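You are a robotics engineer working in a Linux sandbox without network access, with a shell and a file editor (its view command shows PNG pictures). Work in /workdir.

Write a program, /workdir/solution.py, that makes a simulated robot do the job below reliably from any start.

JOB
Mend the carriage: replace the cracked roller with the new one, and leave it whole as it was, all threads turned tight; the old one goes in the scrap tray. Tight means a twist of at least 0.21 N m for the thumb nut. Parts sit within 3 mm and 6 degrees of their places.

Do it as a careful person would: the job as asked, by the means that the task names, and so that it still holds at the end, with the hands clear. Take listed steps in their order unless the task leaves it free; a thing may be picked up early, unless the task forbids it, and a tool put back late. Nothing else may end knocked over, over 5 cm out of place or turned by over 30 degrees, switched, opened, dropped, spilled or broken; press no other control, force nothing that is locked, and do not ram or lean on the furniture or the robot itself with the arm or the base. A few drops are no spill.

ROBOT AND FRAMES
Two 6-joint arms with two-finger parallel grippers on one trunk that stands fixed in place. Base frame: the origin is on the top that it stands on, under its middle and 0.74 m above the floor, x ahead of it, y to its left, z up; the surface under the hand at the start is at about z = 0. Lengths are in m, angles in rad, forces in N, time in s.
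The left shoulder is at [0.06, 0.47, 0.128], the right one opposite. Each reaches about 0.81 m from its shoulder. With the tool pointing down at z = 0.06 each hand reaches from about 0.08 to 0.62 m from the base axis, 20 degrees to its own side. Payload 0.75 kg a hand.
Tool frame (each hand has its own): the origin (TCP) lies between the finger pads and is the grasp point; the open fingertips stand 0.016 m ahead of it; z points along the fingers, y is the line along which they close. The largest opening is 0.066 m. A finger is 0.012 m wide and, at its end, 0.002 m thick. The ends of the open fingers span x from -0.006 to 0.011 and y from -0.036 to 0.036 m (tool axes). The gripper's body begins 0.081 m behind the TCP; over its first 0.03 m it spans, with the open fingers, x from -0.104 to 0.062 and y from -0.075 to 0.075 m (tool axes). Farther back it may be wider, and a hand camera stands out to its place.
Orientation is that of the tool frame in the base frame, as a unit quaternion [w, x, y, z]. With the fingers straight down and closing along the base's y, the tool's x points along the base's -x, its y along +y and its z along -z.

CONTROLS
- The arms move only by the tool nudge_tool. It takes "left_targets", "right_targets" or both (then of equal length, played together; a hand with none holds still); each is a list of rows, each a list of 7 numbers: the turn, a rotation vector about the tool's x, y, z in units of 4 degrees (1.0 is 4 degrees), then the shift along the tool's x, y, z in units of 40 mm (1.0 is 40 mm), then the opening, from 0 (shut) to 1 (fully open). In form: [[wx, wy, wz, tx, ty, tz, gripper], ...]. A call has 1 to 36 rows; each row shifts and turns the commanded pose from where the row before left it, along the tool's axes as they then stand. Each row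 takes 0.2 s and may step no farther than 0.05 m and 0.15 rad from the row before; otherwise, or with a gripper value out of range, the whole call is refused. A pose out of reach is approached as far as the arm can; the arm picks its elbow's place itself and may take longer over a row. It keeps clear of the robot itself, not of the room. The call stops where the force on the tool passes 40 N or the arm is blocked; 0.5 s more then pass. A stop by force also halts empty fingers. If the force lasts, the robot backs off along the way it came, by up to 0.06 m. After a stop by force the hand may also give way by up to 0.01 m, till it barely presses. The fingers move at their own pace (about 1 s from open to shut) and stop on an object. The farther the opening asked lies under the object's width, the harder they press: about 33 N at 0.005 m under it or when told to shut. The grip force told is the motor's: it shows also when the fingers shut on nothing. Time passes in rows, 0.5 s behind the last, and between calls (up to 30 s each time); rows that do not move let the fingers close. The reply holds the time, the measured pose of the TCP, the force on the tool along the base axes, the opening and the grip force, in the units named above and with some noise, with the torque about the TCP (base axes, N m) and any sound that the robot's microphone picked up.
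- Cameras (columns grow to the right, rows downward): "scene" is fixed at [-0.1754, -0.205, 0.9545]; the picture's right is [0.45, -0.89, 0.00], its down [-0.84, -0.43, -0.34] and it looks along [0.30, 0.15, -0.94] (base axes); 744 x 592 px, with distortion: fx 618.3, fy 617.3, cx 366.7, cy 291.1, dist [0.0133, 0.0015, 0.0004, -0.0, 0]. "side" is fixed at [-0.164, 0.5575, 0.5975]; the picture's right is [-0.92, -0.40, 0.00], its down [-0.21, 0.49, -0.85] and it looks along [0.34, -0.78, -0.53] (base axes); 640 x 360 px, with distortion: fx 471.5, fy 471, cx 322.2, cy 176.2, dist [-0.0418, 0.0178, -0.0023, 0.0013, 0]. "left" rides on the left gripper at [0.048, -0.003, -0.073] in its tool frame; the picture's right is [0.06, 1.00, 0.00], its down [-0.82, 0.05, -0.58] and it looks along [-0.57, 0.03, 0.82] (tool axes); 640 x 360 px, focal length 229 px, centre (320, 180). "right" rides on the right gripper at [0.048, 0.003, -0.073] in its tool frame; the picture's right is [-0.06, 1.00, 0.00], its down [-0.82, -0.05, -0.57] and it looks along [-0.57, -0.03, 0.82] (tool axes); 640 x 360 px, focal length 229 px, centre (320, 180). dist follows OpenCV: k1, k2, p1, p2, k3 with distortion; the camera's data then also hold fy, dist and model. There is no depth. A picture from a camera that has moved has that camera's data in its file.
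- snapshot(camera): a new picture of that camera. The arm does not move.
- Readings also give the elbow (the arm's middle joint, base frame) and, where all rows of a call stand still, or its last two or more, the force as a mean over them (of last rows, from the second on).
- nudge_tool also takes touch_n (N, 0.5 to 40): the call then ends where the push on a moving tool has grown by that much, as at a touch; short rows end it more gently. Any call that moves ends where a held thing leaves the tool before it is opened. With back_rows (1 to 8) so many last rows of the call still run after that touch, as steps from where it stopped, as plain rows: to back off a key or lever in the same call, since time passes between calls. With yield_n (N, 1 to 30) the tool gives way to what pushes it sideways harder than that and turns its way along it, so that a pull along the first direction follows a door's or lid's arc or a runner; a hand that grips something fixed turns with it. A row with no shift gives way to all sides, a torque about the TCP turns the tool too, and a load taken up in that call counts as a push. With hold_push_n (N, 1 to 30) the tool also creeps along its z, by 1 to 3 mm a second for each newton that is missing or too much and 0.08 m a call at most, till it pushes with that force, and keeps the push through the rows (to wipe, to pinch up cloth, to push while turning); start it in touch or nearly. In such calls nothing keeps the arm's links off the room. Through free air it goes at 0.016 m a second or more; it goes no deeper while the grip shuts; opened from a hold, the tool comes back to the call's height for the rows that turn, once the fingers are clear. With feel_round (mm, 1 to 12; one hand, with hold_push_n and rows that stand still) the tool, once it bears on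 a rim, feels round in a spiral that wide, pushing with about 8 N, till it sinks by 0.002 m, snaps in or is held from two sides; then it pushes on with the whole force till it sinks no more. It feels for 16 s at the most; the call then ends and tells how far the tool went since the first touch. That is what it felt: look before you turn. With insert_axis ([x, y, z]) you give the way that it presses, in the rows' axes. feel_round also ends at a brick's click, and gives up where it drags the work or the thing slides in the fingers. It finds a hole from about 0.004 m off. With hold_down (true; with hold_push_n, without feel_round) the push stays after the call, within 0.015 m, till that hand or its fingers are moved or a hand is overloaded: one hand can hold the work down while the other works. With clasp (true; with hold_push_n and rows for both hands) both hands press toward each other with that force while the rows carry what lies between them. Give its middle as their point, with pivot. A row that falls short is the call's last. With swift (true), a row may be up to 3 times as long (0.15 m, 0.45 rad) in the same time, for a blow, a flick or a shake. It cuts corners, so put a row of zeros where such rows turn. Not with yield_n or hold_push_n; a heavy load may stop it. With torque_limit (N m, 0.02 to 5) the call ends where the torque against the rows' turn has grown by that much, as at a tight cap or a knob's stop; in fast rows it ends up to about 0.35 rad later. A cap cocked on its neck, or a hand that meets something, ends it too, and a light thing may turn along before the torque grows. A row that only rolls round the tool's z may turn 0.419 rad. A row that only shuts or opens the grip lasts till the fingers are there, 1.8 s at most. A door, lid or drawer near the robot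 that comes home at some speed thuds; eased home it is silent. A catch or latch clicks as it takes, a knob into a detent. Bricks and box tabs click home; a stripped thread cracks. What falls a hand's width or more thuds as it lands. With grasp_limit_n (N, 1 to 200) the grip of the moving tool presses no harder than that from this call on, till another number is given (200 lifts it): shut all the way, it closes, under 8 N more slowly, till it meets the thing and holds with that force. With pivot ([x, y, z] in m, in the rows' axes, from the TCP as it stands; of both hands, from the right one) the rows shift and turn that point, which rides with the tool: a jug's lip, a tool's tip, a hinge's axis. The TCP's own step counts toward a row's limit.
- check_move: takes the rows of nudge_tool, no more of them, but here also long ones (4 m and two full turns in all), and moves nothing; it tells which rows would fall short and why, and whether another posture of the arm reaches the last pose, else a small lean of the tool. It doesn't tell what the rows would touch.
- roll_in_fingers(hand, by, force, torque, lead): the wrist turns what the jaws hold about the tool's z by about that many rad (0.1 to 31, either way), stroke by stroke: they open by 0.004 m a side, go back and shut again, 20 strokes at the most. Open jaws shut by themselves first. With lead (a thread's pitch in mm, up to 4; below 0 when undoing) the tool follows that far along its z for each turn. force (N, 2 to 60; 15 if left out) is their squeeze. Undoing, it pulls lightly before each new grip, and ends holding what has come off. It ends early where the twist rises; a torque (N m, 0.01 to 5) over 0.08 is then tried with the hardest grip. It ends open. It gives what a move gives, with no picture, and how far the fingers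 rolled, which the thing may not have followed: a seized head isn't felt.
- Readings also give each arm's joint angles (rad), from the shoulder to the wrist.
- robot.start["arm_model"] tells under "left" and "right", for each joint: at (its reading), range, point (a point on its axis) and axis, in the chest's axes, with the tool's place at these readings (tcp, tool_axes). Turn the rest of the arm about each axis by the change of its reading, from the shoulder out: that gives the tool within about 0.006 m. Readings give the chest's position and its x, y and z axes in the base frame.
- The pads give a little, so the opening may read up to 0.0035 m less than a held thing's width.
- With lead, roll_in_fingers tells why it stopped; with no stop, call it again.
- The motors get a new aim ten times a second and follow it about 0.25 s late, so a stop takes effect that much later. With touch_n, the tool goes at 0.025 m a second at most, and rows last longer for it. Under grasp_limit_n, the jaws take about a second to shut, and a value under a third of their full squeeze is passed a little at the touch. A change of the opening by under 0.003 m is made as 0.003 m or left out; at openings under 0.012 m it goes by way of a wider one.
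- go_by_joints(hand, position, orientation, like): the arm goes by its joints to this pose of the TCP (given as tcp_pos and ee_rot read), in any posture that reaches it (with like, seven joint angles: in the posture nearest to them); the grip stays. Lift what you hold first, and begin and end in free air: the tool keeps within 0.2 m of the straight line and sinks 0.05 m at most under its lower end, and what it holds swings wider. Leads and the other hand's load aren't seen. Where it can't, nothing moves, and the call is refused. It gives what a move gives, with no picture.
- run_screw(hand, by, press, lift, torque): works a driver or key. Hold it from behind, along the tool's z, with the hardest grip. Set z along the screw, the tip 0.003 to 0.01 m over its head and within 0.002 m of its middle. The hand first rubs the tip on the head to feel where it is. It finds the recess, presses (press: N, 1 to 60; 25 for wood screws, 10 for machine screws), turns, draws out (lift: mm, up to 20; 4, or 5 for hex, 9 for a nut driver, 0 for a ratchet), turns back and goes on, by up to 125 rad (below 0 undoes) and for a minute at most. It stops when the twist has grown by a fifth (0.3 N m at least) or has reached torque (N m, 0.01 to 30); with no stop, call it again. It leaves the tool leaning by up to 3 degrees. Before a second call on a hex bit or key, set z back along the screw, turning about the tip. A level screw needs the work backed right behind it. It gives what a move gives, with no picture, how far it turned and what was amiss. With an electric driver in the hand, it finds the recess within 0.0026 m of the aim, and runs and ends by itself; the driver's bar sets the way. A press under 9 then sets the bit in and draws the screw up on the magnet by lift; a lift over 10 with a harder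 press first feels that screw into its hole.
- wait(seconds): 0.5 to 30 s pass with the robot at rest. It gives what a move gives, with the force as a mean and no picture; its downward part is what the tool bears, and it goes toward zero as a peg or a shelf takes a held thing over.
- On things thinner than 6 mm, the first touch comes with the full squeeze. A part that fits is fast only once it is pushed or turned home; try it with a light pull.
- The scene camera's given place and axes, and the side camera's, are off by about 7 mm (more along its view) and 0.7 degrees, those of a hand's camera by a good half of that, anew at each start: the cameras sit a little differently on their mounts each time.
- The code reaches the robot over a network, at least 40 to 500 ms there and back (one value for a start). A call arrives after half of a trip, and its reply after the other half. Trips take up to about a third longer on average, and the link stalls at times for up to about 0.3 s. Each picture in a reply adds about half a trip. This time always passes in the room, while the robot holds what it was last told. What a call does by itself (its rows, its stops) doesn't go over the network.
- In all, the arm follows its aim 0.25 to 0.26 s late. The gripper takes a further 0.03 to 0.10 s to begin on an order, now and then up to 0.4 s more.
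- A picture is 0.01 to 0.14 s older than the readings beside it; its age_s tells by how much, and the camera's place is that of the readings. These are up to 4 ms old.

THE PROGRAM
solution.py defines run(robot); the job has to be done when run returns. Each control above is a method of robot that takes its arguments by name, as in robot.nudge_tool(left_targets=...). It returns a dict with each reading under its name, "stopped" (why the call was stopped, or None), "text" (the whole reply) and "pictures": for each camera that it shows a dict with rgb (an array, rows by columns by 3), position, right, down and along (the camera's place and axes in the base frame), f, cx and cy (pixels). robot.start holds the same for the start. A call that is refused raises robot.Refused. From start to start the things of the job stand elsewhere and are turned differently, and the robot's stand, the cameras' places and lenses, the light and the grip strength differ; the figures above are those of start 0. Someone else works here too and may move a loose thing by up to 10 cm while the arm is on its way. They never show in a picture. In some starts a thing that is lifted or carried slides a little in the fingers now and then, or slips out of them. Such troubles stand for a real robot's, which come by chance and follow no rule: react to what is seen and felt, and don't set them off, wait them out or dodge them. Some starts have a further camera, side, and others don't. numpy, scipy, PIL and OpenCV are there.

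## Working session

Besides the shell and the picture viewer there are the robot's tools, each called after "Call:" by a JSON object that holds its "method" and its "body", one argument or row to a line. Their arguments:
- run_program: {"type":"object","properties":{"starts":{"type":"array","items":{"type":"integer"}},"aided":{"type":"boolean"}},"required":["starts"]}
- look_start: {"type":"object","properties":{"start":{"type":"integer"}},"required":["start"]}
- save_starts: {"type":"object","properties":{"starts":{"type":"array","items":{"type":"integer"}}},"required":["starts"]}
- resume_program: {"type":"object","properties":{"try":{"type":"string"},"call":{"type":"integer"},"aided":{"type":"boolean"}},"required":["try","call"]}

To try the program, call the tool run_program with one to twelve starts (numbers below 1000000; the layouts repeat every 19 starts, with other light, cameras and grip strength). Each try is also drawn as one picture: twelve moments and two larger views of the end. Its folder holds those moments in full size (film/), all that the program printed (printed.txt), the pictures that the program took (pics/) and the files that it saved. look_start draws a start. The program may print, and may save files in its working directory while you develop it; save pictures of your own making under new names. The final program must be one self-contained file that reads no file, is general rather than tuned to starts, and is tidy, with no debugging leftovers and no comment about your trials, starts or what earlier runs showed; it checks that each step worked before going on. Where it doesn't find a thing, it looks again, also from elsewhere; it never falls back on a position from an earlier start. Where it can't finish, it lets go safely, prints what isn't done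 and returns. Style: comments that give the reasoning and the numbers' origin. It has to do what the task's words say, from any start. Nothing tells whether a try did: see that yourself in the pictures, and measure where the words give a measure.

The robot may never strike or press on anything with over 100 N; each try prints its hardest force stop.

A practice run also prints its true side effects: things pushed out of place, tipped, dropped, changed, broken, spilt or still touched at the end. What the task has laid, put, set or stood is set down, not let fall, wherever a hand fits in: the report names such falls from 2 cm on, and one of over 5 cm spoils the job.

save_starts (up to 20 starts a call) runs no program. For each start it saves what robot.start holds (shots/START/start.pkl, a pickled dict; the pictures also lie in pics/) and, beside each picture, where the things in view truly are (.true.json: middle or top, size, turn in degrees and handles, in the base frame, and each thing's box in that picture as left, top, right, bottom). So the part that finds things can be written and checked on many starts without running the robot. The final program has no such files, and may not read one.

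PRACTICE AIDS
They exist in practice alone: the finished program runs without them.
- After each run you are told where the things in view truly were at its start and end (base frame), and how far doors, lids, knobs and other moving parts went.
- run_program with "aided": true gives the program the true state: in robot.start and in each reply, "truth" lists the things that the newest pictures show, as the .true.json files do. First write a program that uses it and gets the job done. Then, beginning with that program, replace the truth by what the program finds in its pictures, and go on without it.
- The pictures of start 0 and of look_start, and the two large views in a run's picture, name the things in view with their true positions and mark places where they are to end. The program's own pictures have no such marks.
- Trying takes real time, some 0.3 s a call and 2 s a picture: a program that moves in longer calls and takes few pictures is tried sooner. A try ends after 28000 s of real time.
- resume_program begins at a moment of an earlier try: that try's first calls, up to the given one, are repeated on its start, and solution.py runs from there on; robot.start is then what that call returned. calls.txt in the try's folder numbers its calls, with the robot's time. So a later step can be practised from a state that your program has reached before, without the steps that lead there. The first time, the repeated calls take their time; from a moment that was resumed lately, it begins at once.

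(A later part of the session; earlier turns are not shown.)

```bash
cd /workdir; d=$(ls -d runs/* | tail -1); cat $d/printed.txt | cut -c1-420
```

```text
[4] first right tcp [  7.3 -62.8 166.7] tilt [ 2.9 -0.2] yaw 91.4 open 66.0 F [-0.6 -4.5 -0.9] t 9.8
      placed True 234 0.9 innov [-3.62 -1.45 -1.23] [13.1 -6.2 -2.6]
True [ 0.6 -1.6 -6.5] [-1.14 -0.18 -0.12  3.81 -0.03 -1.86] [189.4  66.4  -0.2]
[6] second right tcp [-19.3 -49.3 138. ] tilt [0.  0.6] yaw -0.2 open 66.0 F [ 0.5 -1.5  0.6] t 15.4
      placed True 182 0.91 innov [ 0.18  0.13 -0.05] [-0.4  0.6 -0.7]
[-1.3  -0.2  -0.14  3.84  0.21 -2.17] [190.2  64.9  -0.2]
[8] above right tcp [ -4.1 -70.4 101.5] tilt [ 0.9 -0.7] yaw 90.1 open 44.0 F [0.2 4.4 0. ] t 20.5
      placed True 169 0.89 innov [-0.01 -0.05 -0.09] [ 0.3 -0.1 -0.2]
      part [ -0.4 -71.9  61. ] [ 0.1 -4.8] in hand [ 2.1 -4.4 40.4] 31 0.39
[9]   step right tcp [  2.4 -69.5 103.1] tilt [-0.7  0.4] yaw 89.6 open 44.0 F [-0.7 -4.  -0.1] t 22.5
[10]   step right tcp [ -1.8 -69.  102.2] tilt [0.6 0.5] yaw 89.4 open 44.0 F [-1.2 -2.3 -0.1] t 23.8
[11]   step right tcp [  1.8 -69.9 101.9] tilt [-0.3  0.7] yaw 89.6 open 44.0 F [ 0.1 -0.5  0.3] t 25.2
[12]   step right tcp [ -2.1 -71.   99.5] tilt [0.8 1.4] yaw 89.4 open 44.0 F [-1.8 -2.9 -0.3] t 26.5
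[13]   step right tcp [  2.4 -71.   99.5] tilt [-1.  -0.2] yaw 90.5 open 44.0 F [ 0.9  4.6 -0.6] t 27.7
[14]   step right tcp [ -3.5 -70.   99.9] tilt [ 0.7 -0.5] yaw 90.2 open 44.0 F [ 0.5  1.3 -1.4] t 29.0
[15]   step right tcp [  2.1 -70.2 105.1] tilt [-0.7 -0.1] yaw 89.9 open 44.0 F [-1.2 -3.9  0. ] t 30.3
[16]   step right tcp [ -1.4 -68.5 101.1] tilt [ 0.5 -0.1] yaw 89.6 open 44.0 F [-0.1 -2.7  0.2] t 31.6
False
[17] settled right tcp [ -1.3 -68.6 101.2] tilt [ 0.5 -0. ] yaw 89.6 open 44.0 F [-0.1 -2.7  0.2] t 31.6
      placed True 166 0.88 innov [ 0.    0.06 -0.02] [ 0.2 -0.1 -0.2]
      part [ -0.2 -70.4  57.2] [0.6 0.5] in hand [ 1.8 -1.5 44. ] 52 0.81
[18]   step right tcp [  2.5 -70.7  73.9] tilt [-0.6 -0.1] yaw 90.5 open 44.0 F [-0.4  0.4  0.3] t 34.3
[19]   step right tcp [ -2.5 -71.3  74.5] tilt [ 0.6 -0.1] yaw 90.1 open 44.0 F [1.2 4.6 0.5] t 35.7
[20]   step right tcp [  1.6 -70.2  75.1] tilt [-0.6 -0.4] yaw 90.5 open 44.0 F [ 0.9  3.2 -0.8] t 37.0
[21]   step right tcp [ -1.2 -70.6  75.2] tilt [ 0.4 -0.2] yaw 90.3 open 44.0 F [-0.3  1.  -1.4] t 38.4
[22]   step right tcp [  1.9 -69.8  75.7] tilt [-0.6 -0.5] yaw 90.5 open 44.0 F [0.6 0.8 0.2] t 39.7
[23]   step right tcp [ -3. -71.  76.] tilt [ 0.8 -0.2] yaw 90.2 open 44.0 F [ 1.2  0.7 -0.1] t 40.9
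[24]   step right tcp [  3.5 -67.7  79. ] tilt [-0.8 -0.7] yaw 89.8 open 44.0 F [-1.1 -2.2  0.6] t 42.3
[25]   step right tcp [ -2.  -71.6  74.6] tilt [0.8 0.1] yaw 90.4 open 44.0 F [-0.4  0.6  1. ] t 43.6
[26]   step right tcp [  2.3 -70.2  74.1] tilt [-0.6 -0.2] yaw 90.8 open 44.0 F [ 0.5  2.9 -0.7] t 44.9
False
[27] down right tcp [  2.7 -70.4  74.5] tilt [-0.6 -0.2] yaw 90.8 open 44.0 F [ 0.5  2.9 -0.7] t 44.9
      placed True 144 0.89 innov [ 0.03 -0.01 -0.05] [ 0.2 -0.4 -0.4]
      part [ -0.1 -69.1  55.9] [-0.1 -1.6] in hand [-1.3  3.  18.7] 56 0.69
[28]   step right tcp [ -0.3 -69.6  74.9] tilt [-0.5 -0.3] yaw 91.1 open 27.0 F [-0.7  2.1 -0.1] t 47.2
[29] shut right tcp [  0.1 -69.6  74.8] tilt [-0.5 -0.3] yaw 91.1 open 27.0 F [-0.7  2.1 -0.1] t 47.2
      placed True 88 0.77 innov [ 0.07  0.03 -0.05] [-0.  -0.4  0.1]
      part [  0.3 -69.7  56.8] [-0.6  0.1] in hand [ 0.2  0.  18. ] 42 0.89
   [30] roll_in_fingers {'hand': 'right', 'by': -12, 'force': 40, 'lead': -1.0} -> None {'left_mean force': [0.11, 0.02, -0.02], 'right_mean force': [0.1, -0.17, 0.05], 'fingers rolled': -10.297, 'strokes': 4} t 113.6
t: 113.6
left_tcp_pos: [0.2235, 0.324, 0.2193]
left_ee_rot: [0.0, 0.388, 0.921, -0.008]
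left_contact_force: [-0.1, 0.3, -0.2]
left_mean force: [0.11, 0.02, -0.02]
left_torque: [0.02, 0.0, 0.01]
left_opening: 0.066
left_grasp_force: 0.1
left_joint angles: [0.717, -0.466, 0.0, 2.049, 0.014, 1.555, -0.082]
left_elbow: [-0.0009, 0.5239, 0.4229]
right_tcp_pos: [0.1912, -0.0052, 0.0756]
right_ee_rot: [0.017, 0.878, 0.477, 0.033]
right_contact_force: [-0.8, 0.4, -1.0]
right_mean force: [0.1, -0.17, 0.05]
right_torque: [0.0, 0.0, 0.0]
right_opening: 0.066
right_grasp_force: 0.0
right_joint angles: [1.325, 0.487, 0.0, 1.391, -0.075, 1.244, -2.789]
right_elbow: [0.1071, -0.283, 0.365]
chest position: [0.0001, 0.0001, 0.128]
chest axes: [[1.0, 0.0, 0.0], [0.0, 1.0, 0.0], [0.0, 0.0, 1.0]]
fingers rolled: -10.297
strokes: 4
[31] rolled right tcp [  0.2 -69.3  77.9] tilt [-0.6 -1. ] yaw -122.9 open 66.0 F [-0.8  0.4 -1. ] t 113.6
      placed True 84 0.91 innov [ 0.17 -0.15  0.  ] [ 1.   0.1 -0.1]
      part [ -0.1 -70.1  58.8] [-0.8  0.3] in hand [-1.3  0.2 19.1] 61 0.76
[([0.19, 0.13, 0.065], -90.0, 0), ([0.19, -0.01, 0.067], 134.0, 0)] [([0.19, 0.06, 0.035], -90.0, 0)]
   [32] roll_in_fingers {'hand': 'right', 'by': -12, 'force': 40, 'lead': -1.0} -> None {'left_mean force': [0.0, -0.07, 0.02], 'right_mean force': [-0.02, 0.13, -0.58], 'fingers rolled': -12.008, 'strokes': 5} t 187.4
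[33] rolled right tcp [ -1.5 -71.4  76.5] tilt [-0.  -0.7] yaw -156.9 open 61.2 F [-0.5 -0.6  0.1] t 187.4
      placed True 61 0.66 innov [-0.07 -0.11  0.06] [ 1.  -0.1 -0.6]
      part [ -2.4 -70.9  58.8] [3.9 1.6] in hand [-0.7 -0.7 17.7] 58 0.73
[([0.189, 0.13, 0.065], -90.0, 0), ([0.19, -0.01, 0.068], 99.0, 0)] [([0.19, 0.06, 0.035], -90.0, 0)]
   [34] roll_in_fingers {'hand': 'right', 'by': -12, 'force': 40, 'lead': -1.0} -> None {'left_mean force': [0.1, 0.0, 0.02], 'right_mean force': [0.2, 0.9, 0.25], 'fingers rolled': -12.008, 'strokes': 5} t 259.7
[35] rolled right tcp [ -0.3 -70.7  78.8] tilt [ 0.  -0.6] yaw 77.2 open 41.3 F [0.2 2.3 0.5] t 259.7
      placed True 108 0.86 innov [-0.05  0.09  0.03] [ 0.3 -0.1 -0.1]
      part [  0.6 -67.6  60.8] [-0.7 -4.7] in hand [-3.  -0.3 18.1] 60 0.76
[([0.19, 0.13, 0.065], -90.0, 0), ([0.19, -0.01, 0.07], 62.0, 0)] [([0.19, 0.06, 0.035], -90.0, 0)]
   [36] roll_in_fingers {'hand': 'right', 'by': -12, 'force': 40, 'lead': -1.0} -> None {'left_mean force': [0.09, 0.06, 0.11], 'right_mean force': [0.16, 1.14, 0.49], 'fingers rolled': -12.008, 'strokes': 5} t 315.6
[37] rolled right tcp [ -0.7 -71.2  84. ] tilt [-0.  -0.3] yaw -137.9 open 41.3 F [0.7 1.1 0. ] t 315.6
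      placed True 81 0.92 innov [ 0.2  -0.08 -0.14] [ 1.   0.5 -0.2]
      part [ -1.6 -71.7  59.5] [2.6 2.8] in hand [-1.1 -0.2 24.5] 60 0.75
[([0.19, 0.13, 0.065], -90.0, 0), ([0.19, -0.01, 0.069], 26.0, 0)] [([0.19, 0.06, 0.035], -90.0, 0)]
```

```bash
cd /workdir; ls; wc -l src/*.py dev/*.py; cat dev/build.sh; cat src/10_geometry.py src/20_picture.py
```

```text
__pycache__
dev
mont.py
pics
runs
shots
solution.py
src
start0
view
   71 src/10_geometry.py
   96 src/20_picture.py
  201 src/30_shapes.py
  219 src/40_arm.py
   97 src/50_bench.py
   26 dev/ba1.py
   31 dev/devtools.py
   40 dev/exp1.py
   86 dev/fing1.py
   16 dev/fric1.py
   13 dev/init0.py
  102 dev/jig1.py
   35 dev/kin1.py
   16 dev/mont.py
   16 dev/t1.py
   15 dev/vis0.py
   60 dev/vis1.py
 1140 total
#!/bin/bash
# usage: build.sh [tail files...]  -> solution.py
cd /workdir; cat $(ls src/[0-8]*.py) "$@" > solution.py; python3 -m py_compile solution.py
import cv2
import numpy as np
from scipy.ndimage import gaussian_filter1d, uniform_filter1d
from scipy.spatial.transform import Rotation

MM = 0.001
DEG = np.pi / 180


# ---------------------------------------------------------------- rigid poses (4 x 4 matrices)

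def pose(rotation=np.eye(3), position=(0, 0, 0)):
    matrix = np.eye(4)
    matrix[:3, :3] = rotation
    matrix[:3, 3] = position
    return matrix


def inverse(matrix):
    return pose(matrix[:3, :3].T, -matrix[:3, :3].T @ matrix[:3, 3])


def apply(matrix, points):
    return np.asarray(points) @ matrix[:3, :3].T + matrix[:3, 3]


def twist(vector):
    """The pose for a rotation vector followed by a shift."""
    return pose(Rotation.from_rotvec(vector[:3]).as_matrix(), vector[3:6])


def untwist(matrix):
    return np.r_[Rotation.from_matrix(matrix[:3, :3]).as_rotvec(), matrix[:3, 3]]


def upright(x=0.0, y=0.0, z=0.0, yaw=0.0):
    return twist([0, 0, yaw, x, y, z])


def raised(matrix, height):
    return upright(z=height) @ matrix


def pointing_down(x, y, z, yaw):
    """A tool pose with the fingers straight down; at yaw 0 they close along y."""
    return upright(x, y, z, yaw) @ np.diag([-1.0, 1, -1, 1])


def yaw_of(matrix):
    """The turn about the vertical, of an upright part or of a tool that points down."""
    return np.arctan2(-matrix[0, 1], matrix[1, 1])


def tilt_of(matrix):
    return np.arccos(min(1.0, abs(matrix[2, 2])))


def wrapped(angle, period=2 * np.pi):
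    return (angle + period / 2) % period - period / 2


def nearest_rotation(matrix):
    left, _, right = np.linalg.svd(matrix)
    return left @ right


def derivative(function, at, step=1e-5):
    value = function(at)
    return np.column_stack([(function(at + step * unit) - value) / step for unit in np.eye(len(at))])


# ---------------------------------------------------------------- pictures

class Picture:
    """One picture, with its colours taken relative to the green top.

    Logarithms of colour ratios don't change with shade, and subtracting the top's own ratios
    removes the camera's colour cast. `red` is log(R/G), `blue` is log(B/G), `light` is log(G).
    """

    def __init__(self, data):
        self.rgb = np.asarray(data["rgb"], np.float32)
        self.focal = np.array([data["f"], data.get("fy", data["f"])])
        self.centre = np.array([data["cx"], data["cy"]]) - 0.5
        self.distortion = data.get("dist")
        axes = np.column_stack([data["right"], data["down"], data["along"]])
        self.given_pose = pose(nearest_rotation(axes), data["position"])

        logs = np.log(cv2.GaussianBlur(self.rgb, (0, 0), 0.8) + 5)
        red, blue, light = logs[..., 0] - logs[..., 1], logs[..., 2] - logs[..., 1], logs[..., 1]
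        greenish = (red < -0.05) & (red + blue < -0.15) & (light > np.percentile(light, 90) - 0.9)
        if not greenish.any():
            greenish = light > 0
        self.red, self.blue, self.light = (c - np.median(c[greenish]) for c in (red, blue, light))
        self._maps = {}

    def shows(self, stuff):
        """A map from 0 to 1 of how much each pixel looks like that stuff."""
        if stuff not in self._maps:
            self._maps[stuff] = COLOURS[stuff](self).astype(np.float32)
        return self._maps[stuff]

    def pixels(self, points):
        """Where points, given in the camera's frame, show."""
        xy = points[..., :2] / np.maximum(points[..., 2:], 1e-3)
        if self.distortion is not None:
            k1, k2, p1, p2, k3 = self.distortion
            x, y = xy[..., :1], xy[..., 1:]
            r2 = np.minimum(x * x + y * y, 1.0)
            xy = xy * (1 + r2 * (k1 + r2 * (k2 + r2 * k3))) + np.concatenate(
                [2 * p1 * x * y + p2 * (r2 + 2 * x * x), 2 * p2 * x * y + p1 * (r2 + 2 * y * y)], -1)
        return xy * self.focal + self.centre

    def covers(self, pixels, margin=4):
        size = np.array(self.rgb.shape[1::-1])
        return ((pixels > margin) & (pixels < size - 1 - margin)).all(-1)


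def ramp(values, low, high):
    return np.clip((values - low) / (high - low), 0, 1)


# Measured (red, blue) relative to the top: jig (0.12, 0.31), brass (0.43, -0.6), roller
# (0.67, -0.3), cracked roller (0.37, 0.0), bare metal and paper (0.23, 0.11), rubber and the
# fingers (0.2, 0.2) at a third of the top's brightness, tray (0.9, 0.15).
COLOURS = {
    "top": lambda p: np.exp(-(p.red ** 2 + p.blue ** 2) / (2 * 0.09 ** 2)),
    "jig": lambda p: ramp(p.blue, 0.12, 0.24) * ramp(p.blue - p.red, 0.02, 0.12),
    "brass": lambda p: ramp(-p.blue, 0.1, 0.25) * ramp(p.red, 0.62, 0.52) * ramp(p.red, 0.1, 0.2),
    "orange": lambda p: ramp(p.red, 0.42, 0.55) * ramp(-p.blue, 0.0, 0.12),
    "brown": lambda p: ramp(p.red, 0.24, 0.32) * ramp(p.red, 0.55, 0.45) * ramp(abs(p.blue), 0.2, 0.12),
    "tray": lambda p: ramp(p.red, 0.45, 0.6) * ramp(p.blue, -0.05, 0.05),
    "pale": lambda p: (np.exp(-((p.red - 0.23) ** 2 + (p.blue - 0.12) ** 2) / (2 * 0.1 ** 2))
                       * ramp(p.light, -0.9, -0.5)),
    "dark": lambda p: ramp(p.light, -0.45, -0.8) * (1 - p.shows("top")),
}


def sample(image, pixels):
    flat = pixels.astype(np.float32).reshape(len(pixels), -1, 2)
    values = cv2.remap(image, flat[..., 0], flat[..., 1], cv2.INTER_LINEAR,
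                       borderMode=cv2.BORDER_REPLICATE)
    return values.reshape(pixels.shape[:-1] + image.shape[2:])


def find_edges(picture, pixels, normals, reach, side=None):
    """Looks along each normal for an edge; returns its offset in pixels and whether there is one.

    `side` is a map that is +1 behind the edge and -1 before it. It picks the edge, and the
    steepest change of colour next to that gives its place to a fraction of a pixel.
    """
    steps = np.arange(-reach - 4, reach + 4.01, 0.5)
    probes = pixels[:, None] + normals[:, None] * steps[:, None]
    slope = np.linalg.norm(gaussian_filter1d(sample(picture.rgb, probes), 1.6, axis=1, order=1), axis=2)
    allowed = np.broadcast_to(abs(steps) <= reach, slope.shape)
    found = np.ones(len(pixels), bool)
    if side is not None:
        smooth = uniform_filter1d(sample(side, probes), 5, axis=1)
        drop = np.pad(smooth[:, :-10] - smooth[:, 10:], ((0, 0), (5, 5))) * allowed
        found = drop.max(1) > 0.7
        allowed = abs(np.arange(len(steps)) - drop.argmax(1)[:, None]) <= 3
    best = np.clip((slope * allowed).argmax(1), 1, len(steps) - 2)
    before, peak, after = (slope[np.arange(len(best)), best + k] for k in (-1, 0, 1))
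    found &= (peak >= before) & (peak >= after) & (peak > 1.2)
    return steps[best] + 0.25 * (before - after) / np.minimum(before - 2 * peak + after, -1e-6), found
```

```bash
cd /workdir; cat src/30_shapes.py
```

```text
# ---------------------------------------------------------------- shapes and their edges
# An edge is an array of rows (x, y, z, dx, dy, dz): points with the direction in which the edge
# runs there, anticlockwise round its shape as the camera sees it.

def segment(start, end, count, span=(0.05, 0.95)):
    start, end = np.asarray(start, float), np.asarray(end, float)
    direction = (end - start) / np.linalg.norm(end - start)
    return np.c_[start + (end - start) * np.linspace(*span, count)[:, None], np.tile(direction, (count, 1))]


def circle(radius, z, count=48):
    turn = np.arange(count) * 2 * np.pi / count
    cos, sin = np.cos(turn), np.sin(turn)
    return np.c_[radius * cos, radius * sin, np.full(count, z), -sin, cos, 0 * turn]


def prism_outline(corners, foot, top, eye, spacing=4 * MM):
    """The outline of a low prism: the foot of the sides that face the eye, the top of the rest."""
    sides = []
    for start, end in zip(np.asarray(corners, float), np.roll(corners, -1, axis=0)):
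        run = end - start
        z = foot if (eye[:2] - start) @ (run[1], -run[0]) > 0 else top
        sides.append(segment((*start, z), (*end, z), int(np.linalg.norm(run) / spacing) + 2))
    return np.vstack(sides)


def rectangle(half_x, half_y):
    return [(-half_x, -half_y), (half_x, -half_y), (half_x, half_y), (-half_x, half_y)]


def moved(matrix, edge):
    return np.c_[apply(matrix, edge[:, :3]), edge[:, 3:] @ matrix[:3, :3].T]


class Solid:
    """A cylinder (size = radius) or a box (size = two half widths) that can hide an edge."""

    def __init__(self, size, foot, top):
        self.size, self.foot, self.top = size, foot, top

    def hides(self, points, eye, margin):
        ray = eye - points
        ray = np.where(abs(ray) < 1e-9, 1e-9, ray)
        ends = [np.array([self.foot - points[:, 2], self.top - points[:, 2]]) / ray[:, 2]]
        if np.isscalar(self.size):
            a, b = (ray[:, :2] ** 2).sum(1), (points[:, :2] * ray[:, :2]).sum(1)
            c = (points[:, :2] ** 2).sum(1) - (self.size + margin) ** 2
            root = np.sqrt(np.maximum(b * b - a * c, 0))
            ends.append(np.array([-b - root, -b + root]) / a)
        else:
            for axis, half in enumerate(np.add(self.size, margin)):
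                ends.append(np.array([-half - points[:, axis], half - points[:, axis]]) / ray[:, axis])
        ends = np.sort(ends, axis=1)
        return np.maximum(ends[:, 0].max(0), 0.005) < np.minimum(ends[:, 1].min(0), 1)


class Ring:
    """A roller, buffer or nut. Its frame lies in the middle of its foot."""

    def __init__(self, radius, height, bore, colour):
        self.radius, self.height, self.bore, self.colour = radius, height, bore, colour
        self.solids = [Solid(radius, 0, height)]

    def edges(self, eye):
        foot = circle(self.radius, 0)
        facing = foot[:, :2] @ eye[:2] > self.radius * (self.radius + 0.2 * np.linalg.norm(eye[:2]))
        return np.vstack([circle(self.radius, self.height), foot[facing],
                          circle(self.bore, self.height, 16)])


class Deck:
    """The plate with the cup in its middle and a hole for each stud."""

    radius, height, plate, colour = 29 * MM, 16 * MM, 7.2 * MM, "pale"
    half = (23.9 * MM, 86.9 * MM)
    solids = [Solid(half, 0, plate), Solid(radius, 0, height)]

    def edges(self, eye):
        outline = prism_outline(rectangle(*self.half), 0, self.plate, eye)
        clear = ~self.solids[1].hides(outline[:, :3], eye, 2 * MM)
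        return np.vstack([outline[clear], circle(self.radius, self.height)])


# Sizes and places in the jig's frame (origin on the top under the carriage's middle, y along
# the carriage), measured by fitting these very edges to many close pictures at once.
NUT = Ring(13.9 * MM, 16 * MM, 3.2 * MM, "brass")
BUFFER = Ring(18.9 * MM, 14 * MM, 3.6 * MM, "dark")
ROLLER = Ring(15 * MM, 16 * MM, 4.2 * MM, "orange")
OLD_ROLLER = Ring(15 * MM, 16 * MM, 4.2 * MM, "brown")
DECK = Deck()
JIG_HALF, JIG_TOP, TAB_HALF, TAB_END = (50.2 * MM, 100.2 * MM), 5.5 * MM, 12.2 * MM, 122.2 * MM
CHASSIS_HALF, CHASSIS_BEVEL = (32.4 * MM, 82.7 * MM), 17.2 * MM
POCKET = Solid((40 * MM, 90 * MM), 7 * MM, 16 * MM)
STUD_Y, STUD_TOP, PIN_TOP = 70 * MM, 64 * MM, 35 * MM
PINS = [(x * MM, y * MM) for x in (-24, 24) for y in (-40, 40)]
ROLLER_SEAT, DECK_SEAT, BUFFER_SEAT, NUT_SEAT = 18 * MM, 36 * MM, 43 * MM, 57 * MM


def jig_outline(eye):
    (x, y), t, end = JIG_HALF, TAB_HALF, TAB_END
    half = [(x, -y), (x, y), (t, y), (t, end), (-t, end), (-t, y)]
    outline = prism_outline(half + [(-a, -b) for a, b in half], 0, JIG_TOP, eye)
    outline[(abs(outline[:, 1]) > y + 1e-4) & (outline[:, 2] > 0), 2] = 3.6 * MM  # the tabs are thinner
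    return outline[~POCKET.hides(outline[:, :3], eye, 0)]


# Corners of one finger in the tool's frame, with y counted from its pad: its shoulder, the two
# corners of its tip, its heel, and the rim of its window. Measured like the parts.
FINGER = {name: np.array(corner) * MM for name, corner in {
    "shoulder": (16.46, 21.12, -27.65), "tip": (7.95, 0.58, 16.53), "far tip": (-2.02, 0.18, 15.49),
    "heel": (-25.1, 6.59, -47.93), "w1": (6.74, 6.1, -32.02), "w2": (9.13, 7.03, -43.62),
    "w3": (23.04, 7.99, -58.29), "w4": (23.14, 7.66, -56.43), "w5": (13.96, 8.04, -56.37)}.items()}
FINGER_EDGES = [("shoulder", "tip", 24, (0.04, 0.96)), ("tip", "far tip", 6, (0.15, 0.85)),
                ("far tip", "heel", 24, (0.04, 0.96)), ("w1", "w2", 8, (0.15, 0.85)),
                ("w2", "w3", 8, (0.1, 0.6)), ("w4", "w5", 8, (0.35, 0.85))]
TIP_AHEAD, TIP_MIDDLE, WIDE_OPEN = 16 * MM, 3 * MM, 66 * MM


def finger_edges(opening):
    one = np.vstack([segment(FINGER[a], FINGER[b], count, span) for a, b, count, span in FINGER_EDGES])
    one[:, 1] += opening / 2
    return np.vstack([one, one * (1, -1, 1, -1, 1, -1)])


def finger_shadow(picture, tool_to_camera, opening):
    """The part of a hand camera's picture that the fingers may cover."""
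    corners = np.array([FINGER["heel"], FINGER["far tip"], FINGER["tip"], FINGER["tip"] + (0, 2 * MM, 0),
                        FINGER["shoulder"], (0.018, 0.08, -0.027), (-0.03, 0.08, -0.06), (-0.03, 0.006, -0.06)])
    mask = np.zeros(picture.rgb.shape[:2], np.uint8)
    for sign in (1, -1):
        points = (corners + (0, opening / 2, 0)) * (1, sign, 1)
        cv2.fillPoly(mask, [np.round(picture.pixels(apply(tool_to_camera, points))).astype(np.int32)], 1)
    return cv2.dilate(mask, np.ones((7, 7), np.uint8)).astype(np.float32)


# ---------------------------------------------------------------- fitting edges to a picture

def project_edge(picture, to_camera, edge):
    """The pixels of an edge's points, and the normals there that point out of the shape."""
    pixels = picture.pixels(apply(to_camera, edge[:, :3]))
    along = picture.pixels(apply(to_camera, edge[:, :3] + 1e-4 * edge[:, 3:])) - pixels
    along /= np.linalg.norm(along, axis=-1, keepdims=True) + 1e-12
    return pixels, np.c_[-along[:, 1], along[:, 0]]


class Fit:
    """Finds the unknowns `state` that lay a model's edges on those of a picture.

    to_camera(state) gives the model's pose in the camera's frame; edges(state, reach) gives its
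    edges in view as pairs (edge, side map or None). `spread` is the covariance of the unknowns
    beforehand. Edges are sought within ever smaller reaches, and those that lie far off count
    little, so a partly hidden or shiny outline does no harm.
    """

    EDGE_NOISE = 0.7  # pixels; the scatter is 0.25, but neighbouring points err alike

    def __init__(self, picture, to_camera, edges, spread, reaches, start=None):
        prior = np.linalg.inv(spread)
        self.state = np.zeros(len(spread)) if start is None else np.array(start, float)
        self.spread, self.share, self.count = spread, 0.0, 0
        for reach in reaches:
            points, seen, normals, expected = [], [], [], 0
            for edge, side in edges(self.state, reach):
                pixels, normal = project_edge(picture, to_camera(self.state), edge)
                shown = picture.covers(pixels)
                if shown.any():
                    offset, found = find_edges(picture, pixels[shown], normal[shown], reach, side)
                    points.append(edge[shown][found, :3])
                    seen.append((pixels[shown] + normal[shown] * offset[:, None])[found])
                    normals.append(normal[shown][found])
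                    expected += shown.sum()
            if not points or sum(map(len, points)) < 6:
                self.share, self.count = 0.0, 0
                return
            points, seen, normals = np.vstack(points), np.vstack(seen), np.vstack(normals)

            def misfit(state):
                return ((picture.pixels(apply(to_camera(state), points)) - seen) * normals).sum(1)

            slope = derivative(misfit, self.state)
            for scale in np.geomspace(reach / 2, reach / 5, 5):
                error = misfit(self.state)
                weighted = slope.T / (1 + (error / scale) ** 2) / self.EDGE_NOISE ** 2
                self.spread = np.linalg.inv(weighted @ slope + prior)
                self.state = self.state - self.spread @ (weighted @ error + prior @ self.state)
            close = abs(misfit(self.state)) < 0.8
            self.count, self.share, self.seen, self.close = close.sum(), close.sum() / expected, seen, close


def best_start(picture, to_camera, edge, side, candidates, width):
    """Of many states, the one whose edge has most of `side` within and least of it without."""
    pixels, normals = project_edge(picture, to_camera(candidates[len(candidates) // 2]), edge)
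    pixels = np.array([picture.pixels(apply(to_camera(state), edge[:, :3])) for state in candidates])
    drop = sample(side, pixels - width * normals) - sample(side, pixels + width * normals)
    return candidates[(drop * picture.covers(pixels)).sum(1).argmax()]


def grid(*axes):
    return np.stack(np.meshgrid(*axes, indexing="ij"), -1).reshape(-1, len(axes))
```

```bash
cd /workdir; cat src/40_arm.py src/50_bench.py
```

```text
# ---------------------------------------------------------------- one arm

# The hand cameras' stated places in the tool's frame.
STATED_MOUNT = {"left": twist([*np.radians([-28.06, -26.49, 83.65]), 0.0476, -0.0029, -0.0735]),
                "right": twist([*np.radians([-26.86, -28.56, 90.25]), 0.0476, 0.0029, -0.0735])}
JOINTS = [0, 1, 3, 4, 5, 6]  # the third of the seven readings is no joint on this arm
WAIST, SHOULDER, ELBOW, FOREARM, WRIST, ROLL = range(6)
# A joint rests until its command is this far from it (rad; measured by reversing small steps).
FRICTION = np.array([4.5, 11, 9, 8, 5, 7]) * 1e-3
# What the joint offsets don't explain of the true pose: 0.15 degrees and 0.5 mm, as measured.
LOCAL_SPREAD = np.diag(np.r_[[0.15 * DEG] * 3, [0.5 * MM] * 3] ** 2)


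class Arm:
    """Moves one hand to true poses in the jig's frame.

    The readings are off by up to 6 degrees, mostly through a fixed offset in each joint. The
    state holds these six offsets, the jig's place in the base frame (x, y, z, yaw) and a small
    local remainder (six numbers). Every picture of the jig improves it, as in a Kalman filter.
    """

    def __init__(self, robot, side, jig):
        self.robot, self.side, self.sign = robot, side, 1 if side == "left" else -1
        model, chest = robot.start["arm_model"][side], np.array(robot.start["chest position"])
        self.model_angles = np.array(model["at"])[JOINTS]
        self.limits = np.array(model["range"])[JOINTS]
        self.points = np.array(model["point"])[JOINTS] + chest
        self.axes = np.array(model["axis"])[JOINTS]
        self.axes /= np.linalg.norm(self.axes, axis=1, keepdims=True)
        self.model_tool = pose(nearest_rotation(np.transpose(model["tool_axes"])), model["tcp"] + chest)
        self.mount = STATED_MOUNT[side]
        self.state = np.r_[np.zeros(6), jig[:2, 3], 0, yaw_of(jig), np.zeros(6)]
        self.spread = np.diag(np.r_[np.array([2, 0.6, 1, 3, 3, 2]) * DEG, 12 * MM, 12 * MM, 3 * MM, 1 * DEG,
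                                    np.zeros(6)] ** 2)
        self.spread[10:, 10:] = LOCAL_SPREAD
        self.grip = WIDE_OPEN
        self.angles = self.model_angles
        self.take_reply(robot.start, lost_aim=True)

    # ---- kinematics

    def forward(self, angles):
        turns = Rotation.from_rotvec(self.axes * (angles - self.model_angles)[:, None]).as_matrix()
        result = np.eye(4)
        for turn, point in zip(turns, self.points):
            result = result @ pose(turn, point - turn @ point)
        return result @ self.model_tool

    def true_pose(self, angles, state=None):
        state = self.state if state is None else state
        return inverse(upright(*state[6:10])) @ self.forward(angles + state[:6]) @ twist(state[10:])

    @staticmethod
    def solve(kinematics, target, angles):
        """Newton's method for the joint angles; None where the pose is out of reach."""
        for _ in range(30):
            def error(at):
                return untwist(inverse(target) @ kinematics(at))
            if abs(error(angles)).max() < 1e-6:
                return angles
            step = np.linalg.lstsq(derivative(error, angles), error(angles), rcond=1e-3)[0]
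            angles = angles - step * min(1, 0.5 / abs(step).max())
        return None

    def angles_for(self, target):
        """Joint angles with the elbow up that give a true pose, or None."""
        toward = apply(upright(*self.state[6:10]), target[:3, 3]) - self.points[WAIST]
        waist = -self.sign * np.arctan2(toward[1], toward[0])
        roll = wrapped(waist + self.sign * (yaw_of(target) + self.state[9]))
        angles = self.solve(self.true_pose, target, np.array([waist, 0.2, 1.6, 0, 1.35, roll]))
        # The margin leaves room for corrections and keeps the elbow from being stretched.
        margin = np.array([0.2, 0.1, 0.3, 0.2, 0.1, 0.2])
        if angles is None or (angles < self.limits[:, 0] + margin).any() \
                or (angles > self.limits[:, 1] - margin).any():
            return None
        return angles

    @property
    def tool(self):
        return self.true_pose(self.angles)

    @property
    def camera(self):
        return self.tool @ self.mount

    # ---- readings

    def take_reading(self, read_pose, guess):
        before = self.angles
        angles = self.solve(self.forward, read_pose, guess)
        self.angles = guess if angles is None else angles
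        # The local remainder belongs to one posture and fades as the joints turn.
        keep = np.exp(-np.linalg.norm(self.angles - before) / 0.4)
        self.state[10:] *= keep
        self.spread[10:] *= keep
        self.spread[:, 10:] *= keep
        self.spread[10:, 10:] += (1 - keep ** 2) * LOCAL_SPREAD
        return self.angles - before

    def take_reply(self, reply, lost_aim=False):
        """lost_aim: the call stopped or steered by itself, and the command is now about here."""
        w, x, y, z = reply[self.side + "_ee_rot"]
        read_pose = pose(Rotation.from_quat([x, y, z, w]).as_matrix(), reply[self.side + "_tcp_pos"])
        change = self.take_reading(read_pose, np.array(reply[self.side + "_joint angles"])[JOINTS])
        self.opening = reply[self.side + "_opening"]
        self.force = np.array(reply[self.side + "_contact_force"])
        if lost_aim:
            self.aim, self.slack = self.angles.copy(), np.zeros(6)
        return change

    def snapshot(self):
        picture = Picture(self.robot.snapshot(camera=self.side)["pictures"][self.side])
        change = self.take_reading(picture.given_pose @ inverse(STATED_MOUNT[self.side]), self.angles)
        self.slack = np.clip(self.slack - change, -FRICTION, FRICTION)
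        picture.fingers = finger_shadow(picture, inverse(self.mount), self.opening)
        return picture

    def calibrate_mount(self, picture):
        """Finds where the camera truly sits from the outline of the open fingers."""
        def to_camera(state):
            return inverse(twist(state) @ STATED_MOUNT[self.side])

        # The fingers are the darkest third of the picture's lower half.
        side = 2 * ramp(picture.light - np.percentile(picture.light[200:], 30), 0.55, 0.2) - 1
        edge = finger_edges(WIDE_OPEN)
        shifts = grid([0], [0], [0], np.linspace(-12, 12, 13), np.linspace(-8, 8, 13), np.linspace(-12, 12, 13))
        start = best_start(picture, to_camera, edge, side, shifts * MM, 4)
        spread = np.diag(np.r_[[0.2 * DEG] * 3, [5 * MM] * 3] ** 2)
        fit = Fit(picture, to_camera, lambda *_: [(edge, side)], spread, (12, 6, 3, 2), start)
        if fit.share > 0.45:
            self.mount = inverse(to_camera(fit.state))
            picture.fingers = finger_shadow(picture, inverse(self.mount), self.opening)
        return fit.share > 0.45

    # ---- moves

    def play(self, path, **options):
        """Sends the joints along a path of angles, each with the lead that its friction needs."""
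        rows, aim, slack, angles = [], self.aim, self.slack, self.angles
        for goal in path:
            turning = abs(goal - angles) > 1e-3
            lead = np.where(turning, np.sign(goal - angles) * FRICTION, slack)
            new_aim = aim + np.where(turning, goal - angles, 0) + lead - slack
            step = untwist(inverse(self.forward(aim)) @ self.forward(new_aim))
            rows.append([*step[:3] / (4 * DEG), *step[3:] / 0.04, self.grip / WIDE_OPEN])
            aim, slack, angles = new_aim, lead, np.where(turning, goal, angles)
        reply = self.robot.nudge_tool(**{self.side + "_targets": np.array(rows).tolist()}, **options)
        steered = bool(reply["stopped"]) or "hold_push_n" in options
        change = self.take_reply(reply, lost_aim=steered)
        if not steered:
            left_over = np.clip(self.slack + (aim - self.aim) - change, -FRICTION, FRICTION)
            self.slack = np.where((abs(change) > 3e-3) & (change * slack > 0), slack, left_over)
            self.aim = aim
        return reply

    def move(self, *targets, step=25 * MM, **options):
        """Straight lines through true poses; `step` is the length of a row (0.2 s)."""
        path, here, angles = [], self.tool, self.angles
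        for target in targets:
            turn = untwist(inverse(here) @ target)[:3]
            # Turn the way that the last joint can go, which may be the long way round.
            goal = self.angles_for(target)
            if goal is not None and abs(self.sign * -(goal[ROLL] - angles[ROLL] - goal[WAIST] + angles[WAIST])
                                        - turn[2]) > np.pi:
                turn *= 1 - 2 * np.pi / np.linalg.norm(turn)
            shift = target[:3, 3] - here[:3, 3]
            count = int(max(np.linalg.norm(shift) / step, np.linalg.norm(turn) / 0.1)) + 1
            # Short last rows let the joints creep up to the goal and not swing past it.
            shares = np.r_[np.arange(1, count), count - 0.4, count - 0.1, count] / count
            for share in shares if target is targets[-1] else np.arange(1, count + 1) / count:
                between = here @ twist(np.r_[turn * share, 0, 0, 0])
                between[:3, 3] += shift * share
                angles = self.solve(self.true_pose, between, angles)
                if angles is None:
                    raise Trouble(f"the {self.side} arm cannot reach {np.round(target[:3, 3], 3)}")
                path.append(angles)
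            here = target
        for first in range(0, len(path), 36):
            reply = self.play(path[first:first + 36], **options)
            if reply["stopped"]:
                break
        return reply

    def settle(self, target, point=(0, 0, 0), within=0.4 * MM, height_within=1.0 * MM, yaw_within=2 * DEG):
        """Brings a point that rides with the tool to where the target pose has it.

        The big joints stick and then jump by a millimetre or two, so the last bit is done with
        the wrist's joints, which have a short lever, and the shoulder, which mostly lifts.
        """
        def error(angles):
            tool = self.true_pose(angles)
            turn = untwist(pose(target[:3, :3] @ tool[:3, :3].T))[:3]
            return np.r_[turn, apply(target, point) - apply(tool, point)]

        for _ in range(8):
            off = error(self.angles)
            level, high, turned = np.hypot(*off[3:5]), abs(off[5]) > height_within, abs(off[2]) > yaw_within
            if level > 3 * MM or np.hypot(*off[:2]) > 1.2 * DEG:
                joints, wanted = list(range(6)), list(range(6))
            elif level > within or high or turned:
                joints = [FOREARM, WRIST] + [SHOULDER] * int(high) + [ROLL] * int(turned)
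                wanted = [3, 4] + [5] * int(high) + [2] * int(turned)
            else:
                return True
            goal = self.angles.copy()
            goal[joints] -= np.linalg.solve(derivative(error, goal)[np.ix_(wanted, joints)], off[wanted])
            count = int(max(np.linalg.norm(off[3:]) / (10 * MM), np.linalg.norm(off[:3]) / 0.05)) + 1
            self.play(np.linspace(self.angles, goal, count + 1)[[*range(1, count + 1), -1]])
        return False

    def set_grip(self, opening, **options):
        self.grip = opening
        return self.play([self.angles] * 2, **options)


class Trouble(Exception):
    """A step that could not be done."""


# ---------------------------------------------------------------- the things on the bench

class Part:
    """A loose part. `pose` is in the jig's frame, or in the tool's while `holder` has it."""

    def __init__(self, name, shape, seat):
        self.name, self.shape, self.seat = name, shape, seat
        self.pose, self.holder, self.seated = seat, None, True

    def where(self):
        return self.holder.tool @ self.pose if self.holder else self.pose


class Bench:
    """Keeps track of the parts and measures them, and the hands, in the hand cameras' pictures."""

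    def __init__(self):
        self.nuts = {s: Part(f"{side} thumb nut", NUT, upright(0, s * STUD_Y, NUT_SEAT))
                     for s, side in ((1, "left"), (-1, "right"))}
        self.buffers = {s: Part(f"{side} buffer", BUFFER, upright(0, s * STUD_Y, BUFFER_SEAT))
                        for s, side in ((1, "left"), (-1, "right"))}
        self.deck = Part("deck", DECK, upright(0, 0, DECK_SEAT))
        self.rollers = [Part("roller", ROLLER, upright(x, y, ROLLER_SEAT)) for x, y in PINS]
        self.parts = [*self.nuts.values(), *self.buffers.values(), self.deck, *self.rollers]

    def in_view(self, picture, camera, edge, own=None, margin=2 * MM):
        """The points of an edge (jig frame) that neither the fingers nor another part hide."""
        pixels = picture.pixels(apply(inverse(camera), edge[:, :3]))
        shown = sample(picture.fingers, pixels) < 0.1
        for part in self.parts:
            if part is not own and part.pose is not None:
                to_part = inverse(part.where())
                for solid in part.shape.solids:
                    shown &= ~solid.hides(apply(to_part, edge[:, :3]), apply(to_part, camera[:3, 3]), margin)
        return shown

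    def look(self, arm):
        """Takes a picture and corrects the arm's true pose by the jig, if enough of it shows."""
        picture = arm.snapshot()
        picture.placed = self.place_camera(arm, picture)
        return picture

    def place_camera(self, arm, picture):
        def camera(change):
            return arm.true_pose(arm.angles, arm.state + change) @ arm.mount

        def to_camera(change):
            return inverse(camera(change))

        side = (picture.shows("jig") - picture.shows("top")) * (1 - picture.fingers)

        def edges(change, reach):
            now = camera(change)
            outline = jig_outline(now[:3, 3])
            found = [(outline[self.in_view(picture, now, outline)], side)]
            if reach <= 3:  # close enough not to mistake one edge for its neighbour
                rim = prism_outline(rectangle(*CHASSIS_HALF), CHASSIS_BEVEL, CHASSIS_BEVEL, now[:3, 3])
                found.append((rim[self.in_view(picture, now, rim)], None))
                for roller in self.rollers:
                    if roller.seated:
                        rim = moved(roller.pose, circle(ROLLER.radius, ROLLER.height))
                        found.append((rim[self.in_view(picture, now, rim, roller)], None))
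            return [(edge, edge_side) for edge, edge_side in found if len(edge)]

        start, reaches = np.zeros(16), (8, 4, 3, 2)
        if arm.spread[WRIST, WRIST] > (1.9 * DEG) ** 2:
            # The first picture: try out the offsets that shift, turn and scale the view most.
            tries = grid(*[np.linspace(-12, 12, 17) * DEG] * 2, np.array([-4, 0, 4]) * DEG, [-0.012, 0, 0.012])
            candidates = np.zeros((len(tries), 16))
            candidates[:, [FOREARM, WRIST, ROLL, 8]] = tries
            outline = jig_outline(arm.camera[:3, 3])
            start, reaches = best_start(picture, to_camera, outline, side, candidates, 4), (14, 10, 6, 4, 3, 2)
        fit = Fit(picture, to_camera, edges, arm.spread, reaches, start)
        picture.fit = fit
        if fit.count < 60 or fit.share < 0.6:
            return False
        arm.state, arm.spread = arm.state + fit.state, fit.spread
        return True

    def measure(self, arm, picture, part, guess, spread, reaches=(6, 4, 3, 2)):
        """Fits a part's pose (jig frame) near a guess; `spread` is (turns, shifts) in its frame."""
        camera = arm.camera

        def to_camera(change):
            return inverse(camera) @ guess @ twist(change)

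        def edges(change, _):
            now = guess @ twist(change)
            edge = part.shape.edges(apply(inverse(now), camera[:3, 3]))
            edge = edge[self.in_view(picture, camera, moved(now, edge), part, 0.5 * MM)]
            return [(edge, None)] if len(edge) else []

        fit = Fit(picture, to_camera, edges, np.diag(np.square(spread)), reaches)
        fit.pose = guess @ twist(fit.state)
        return fit
```

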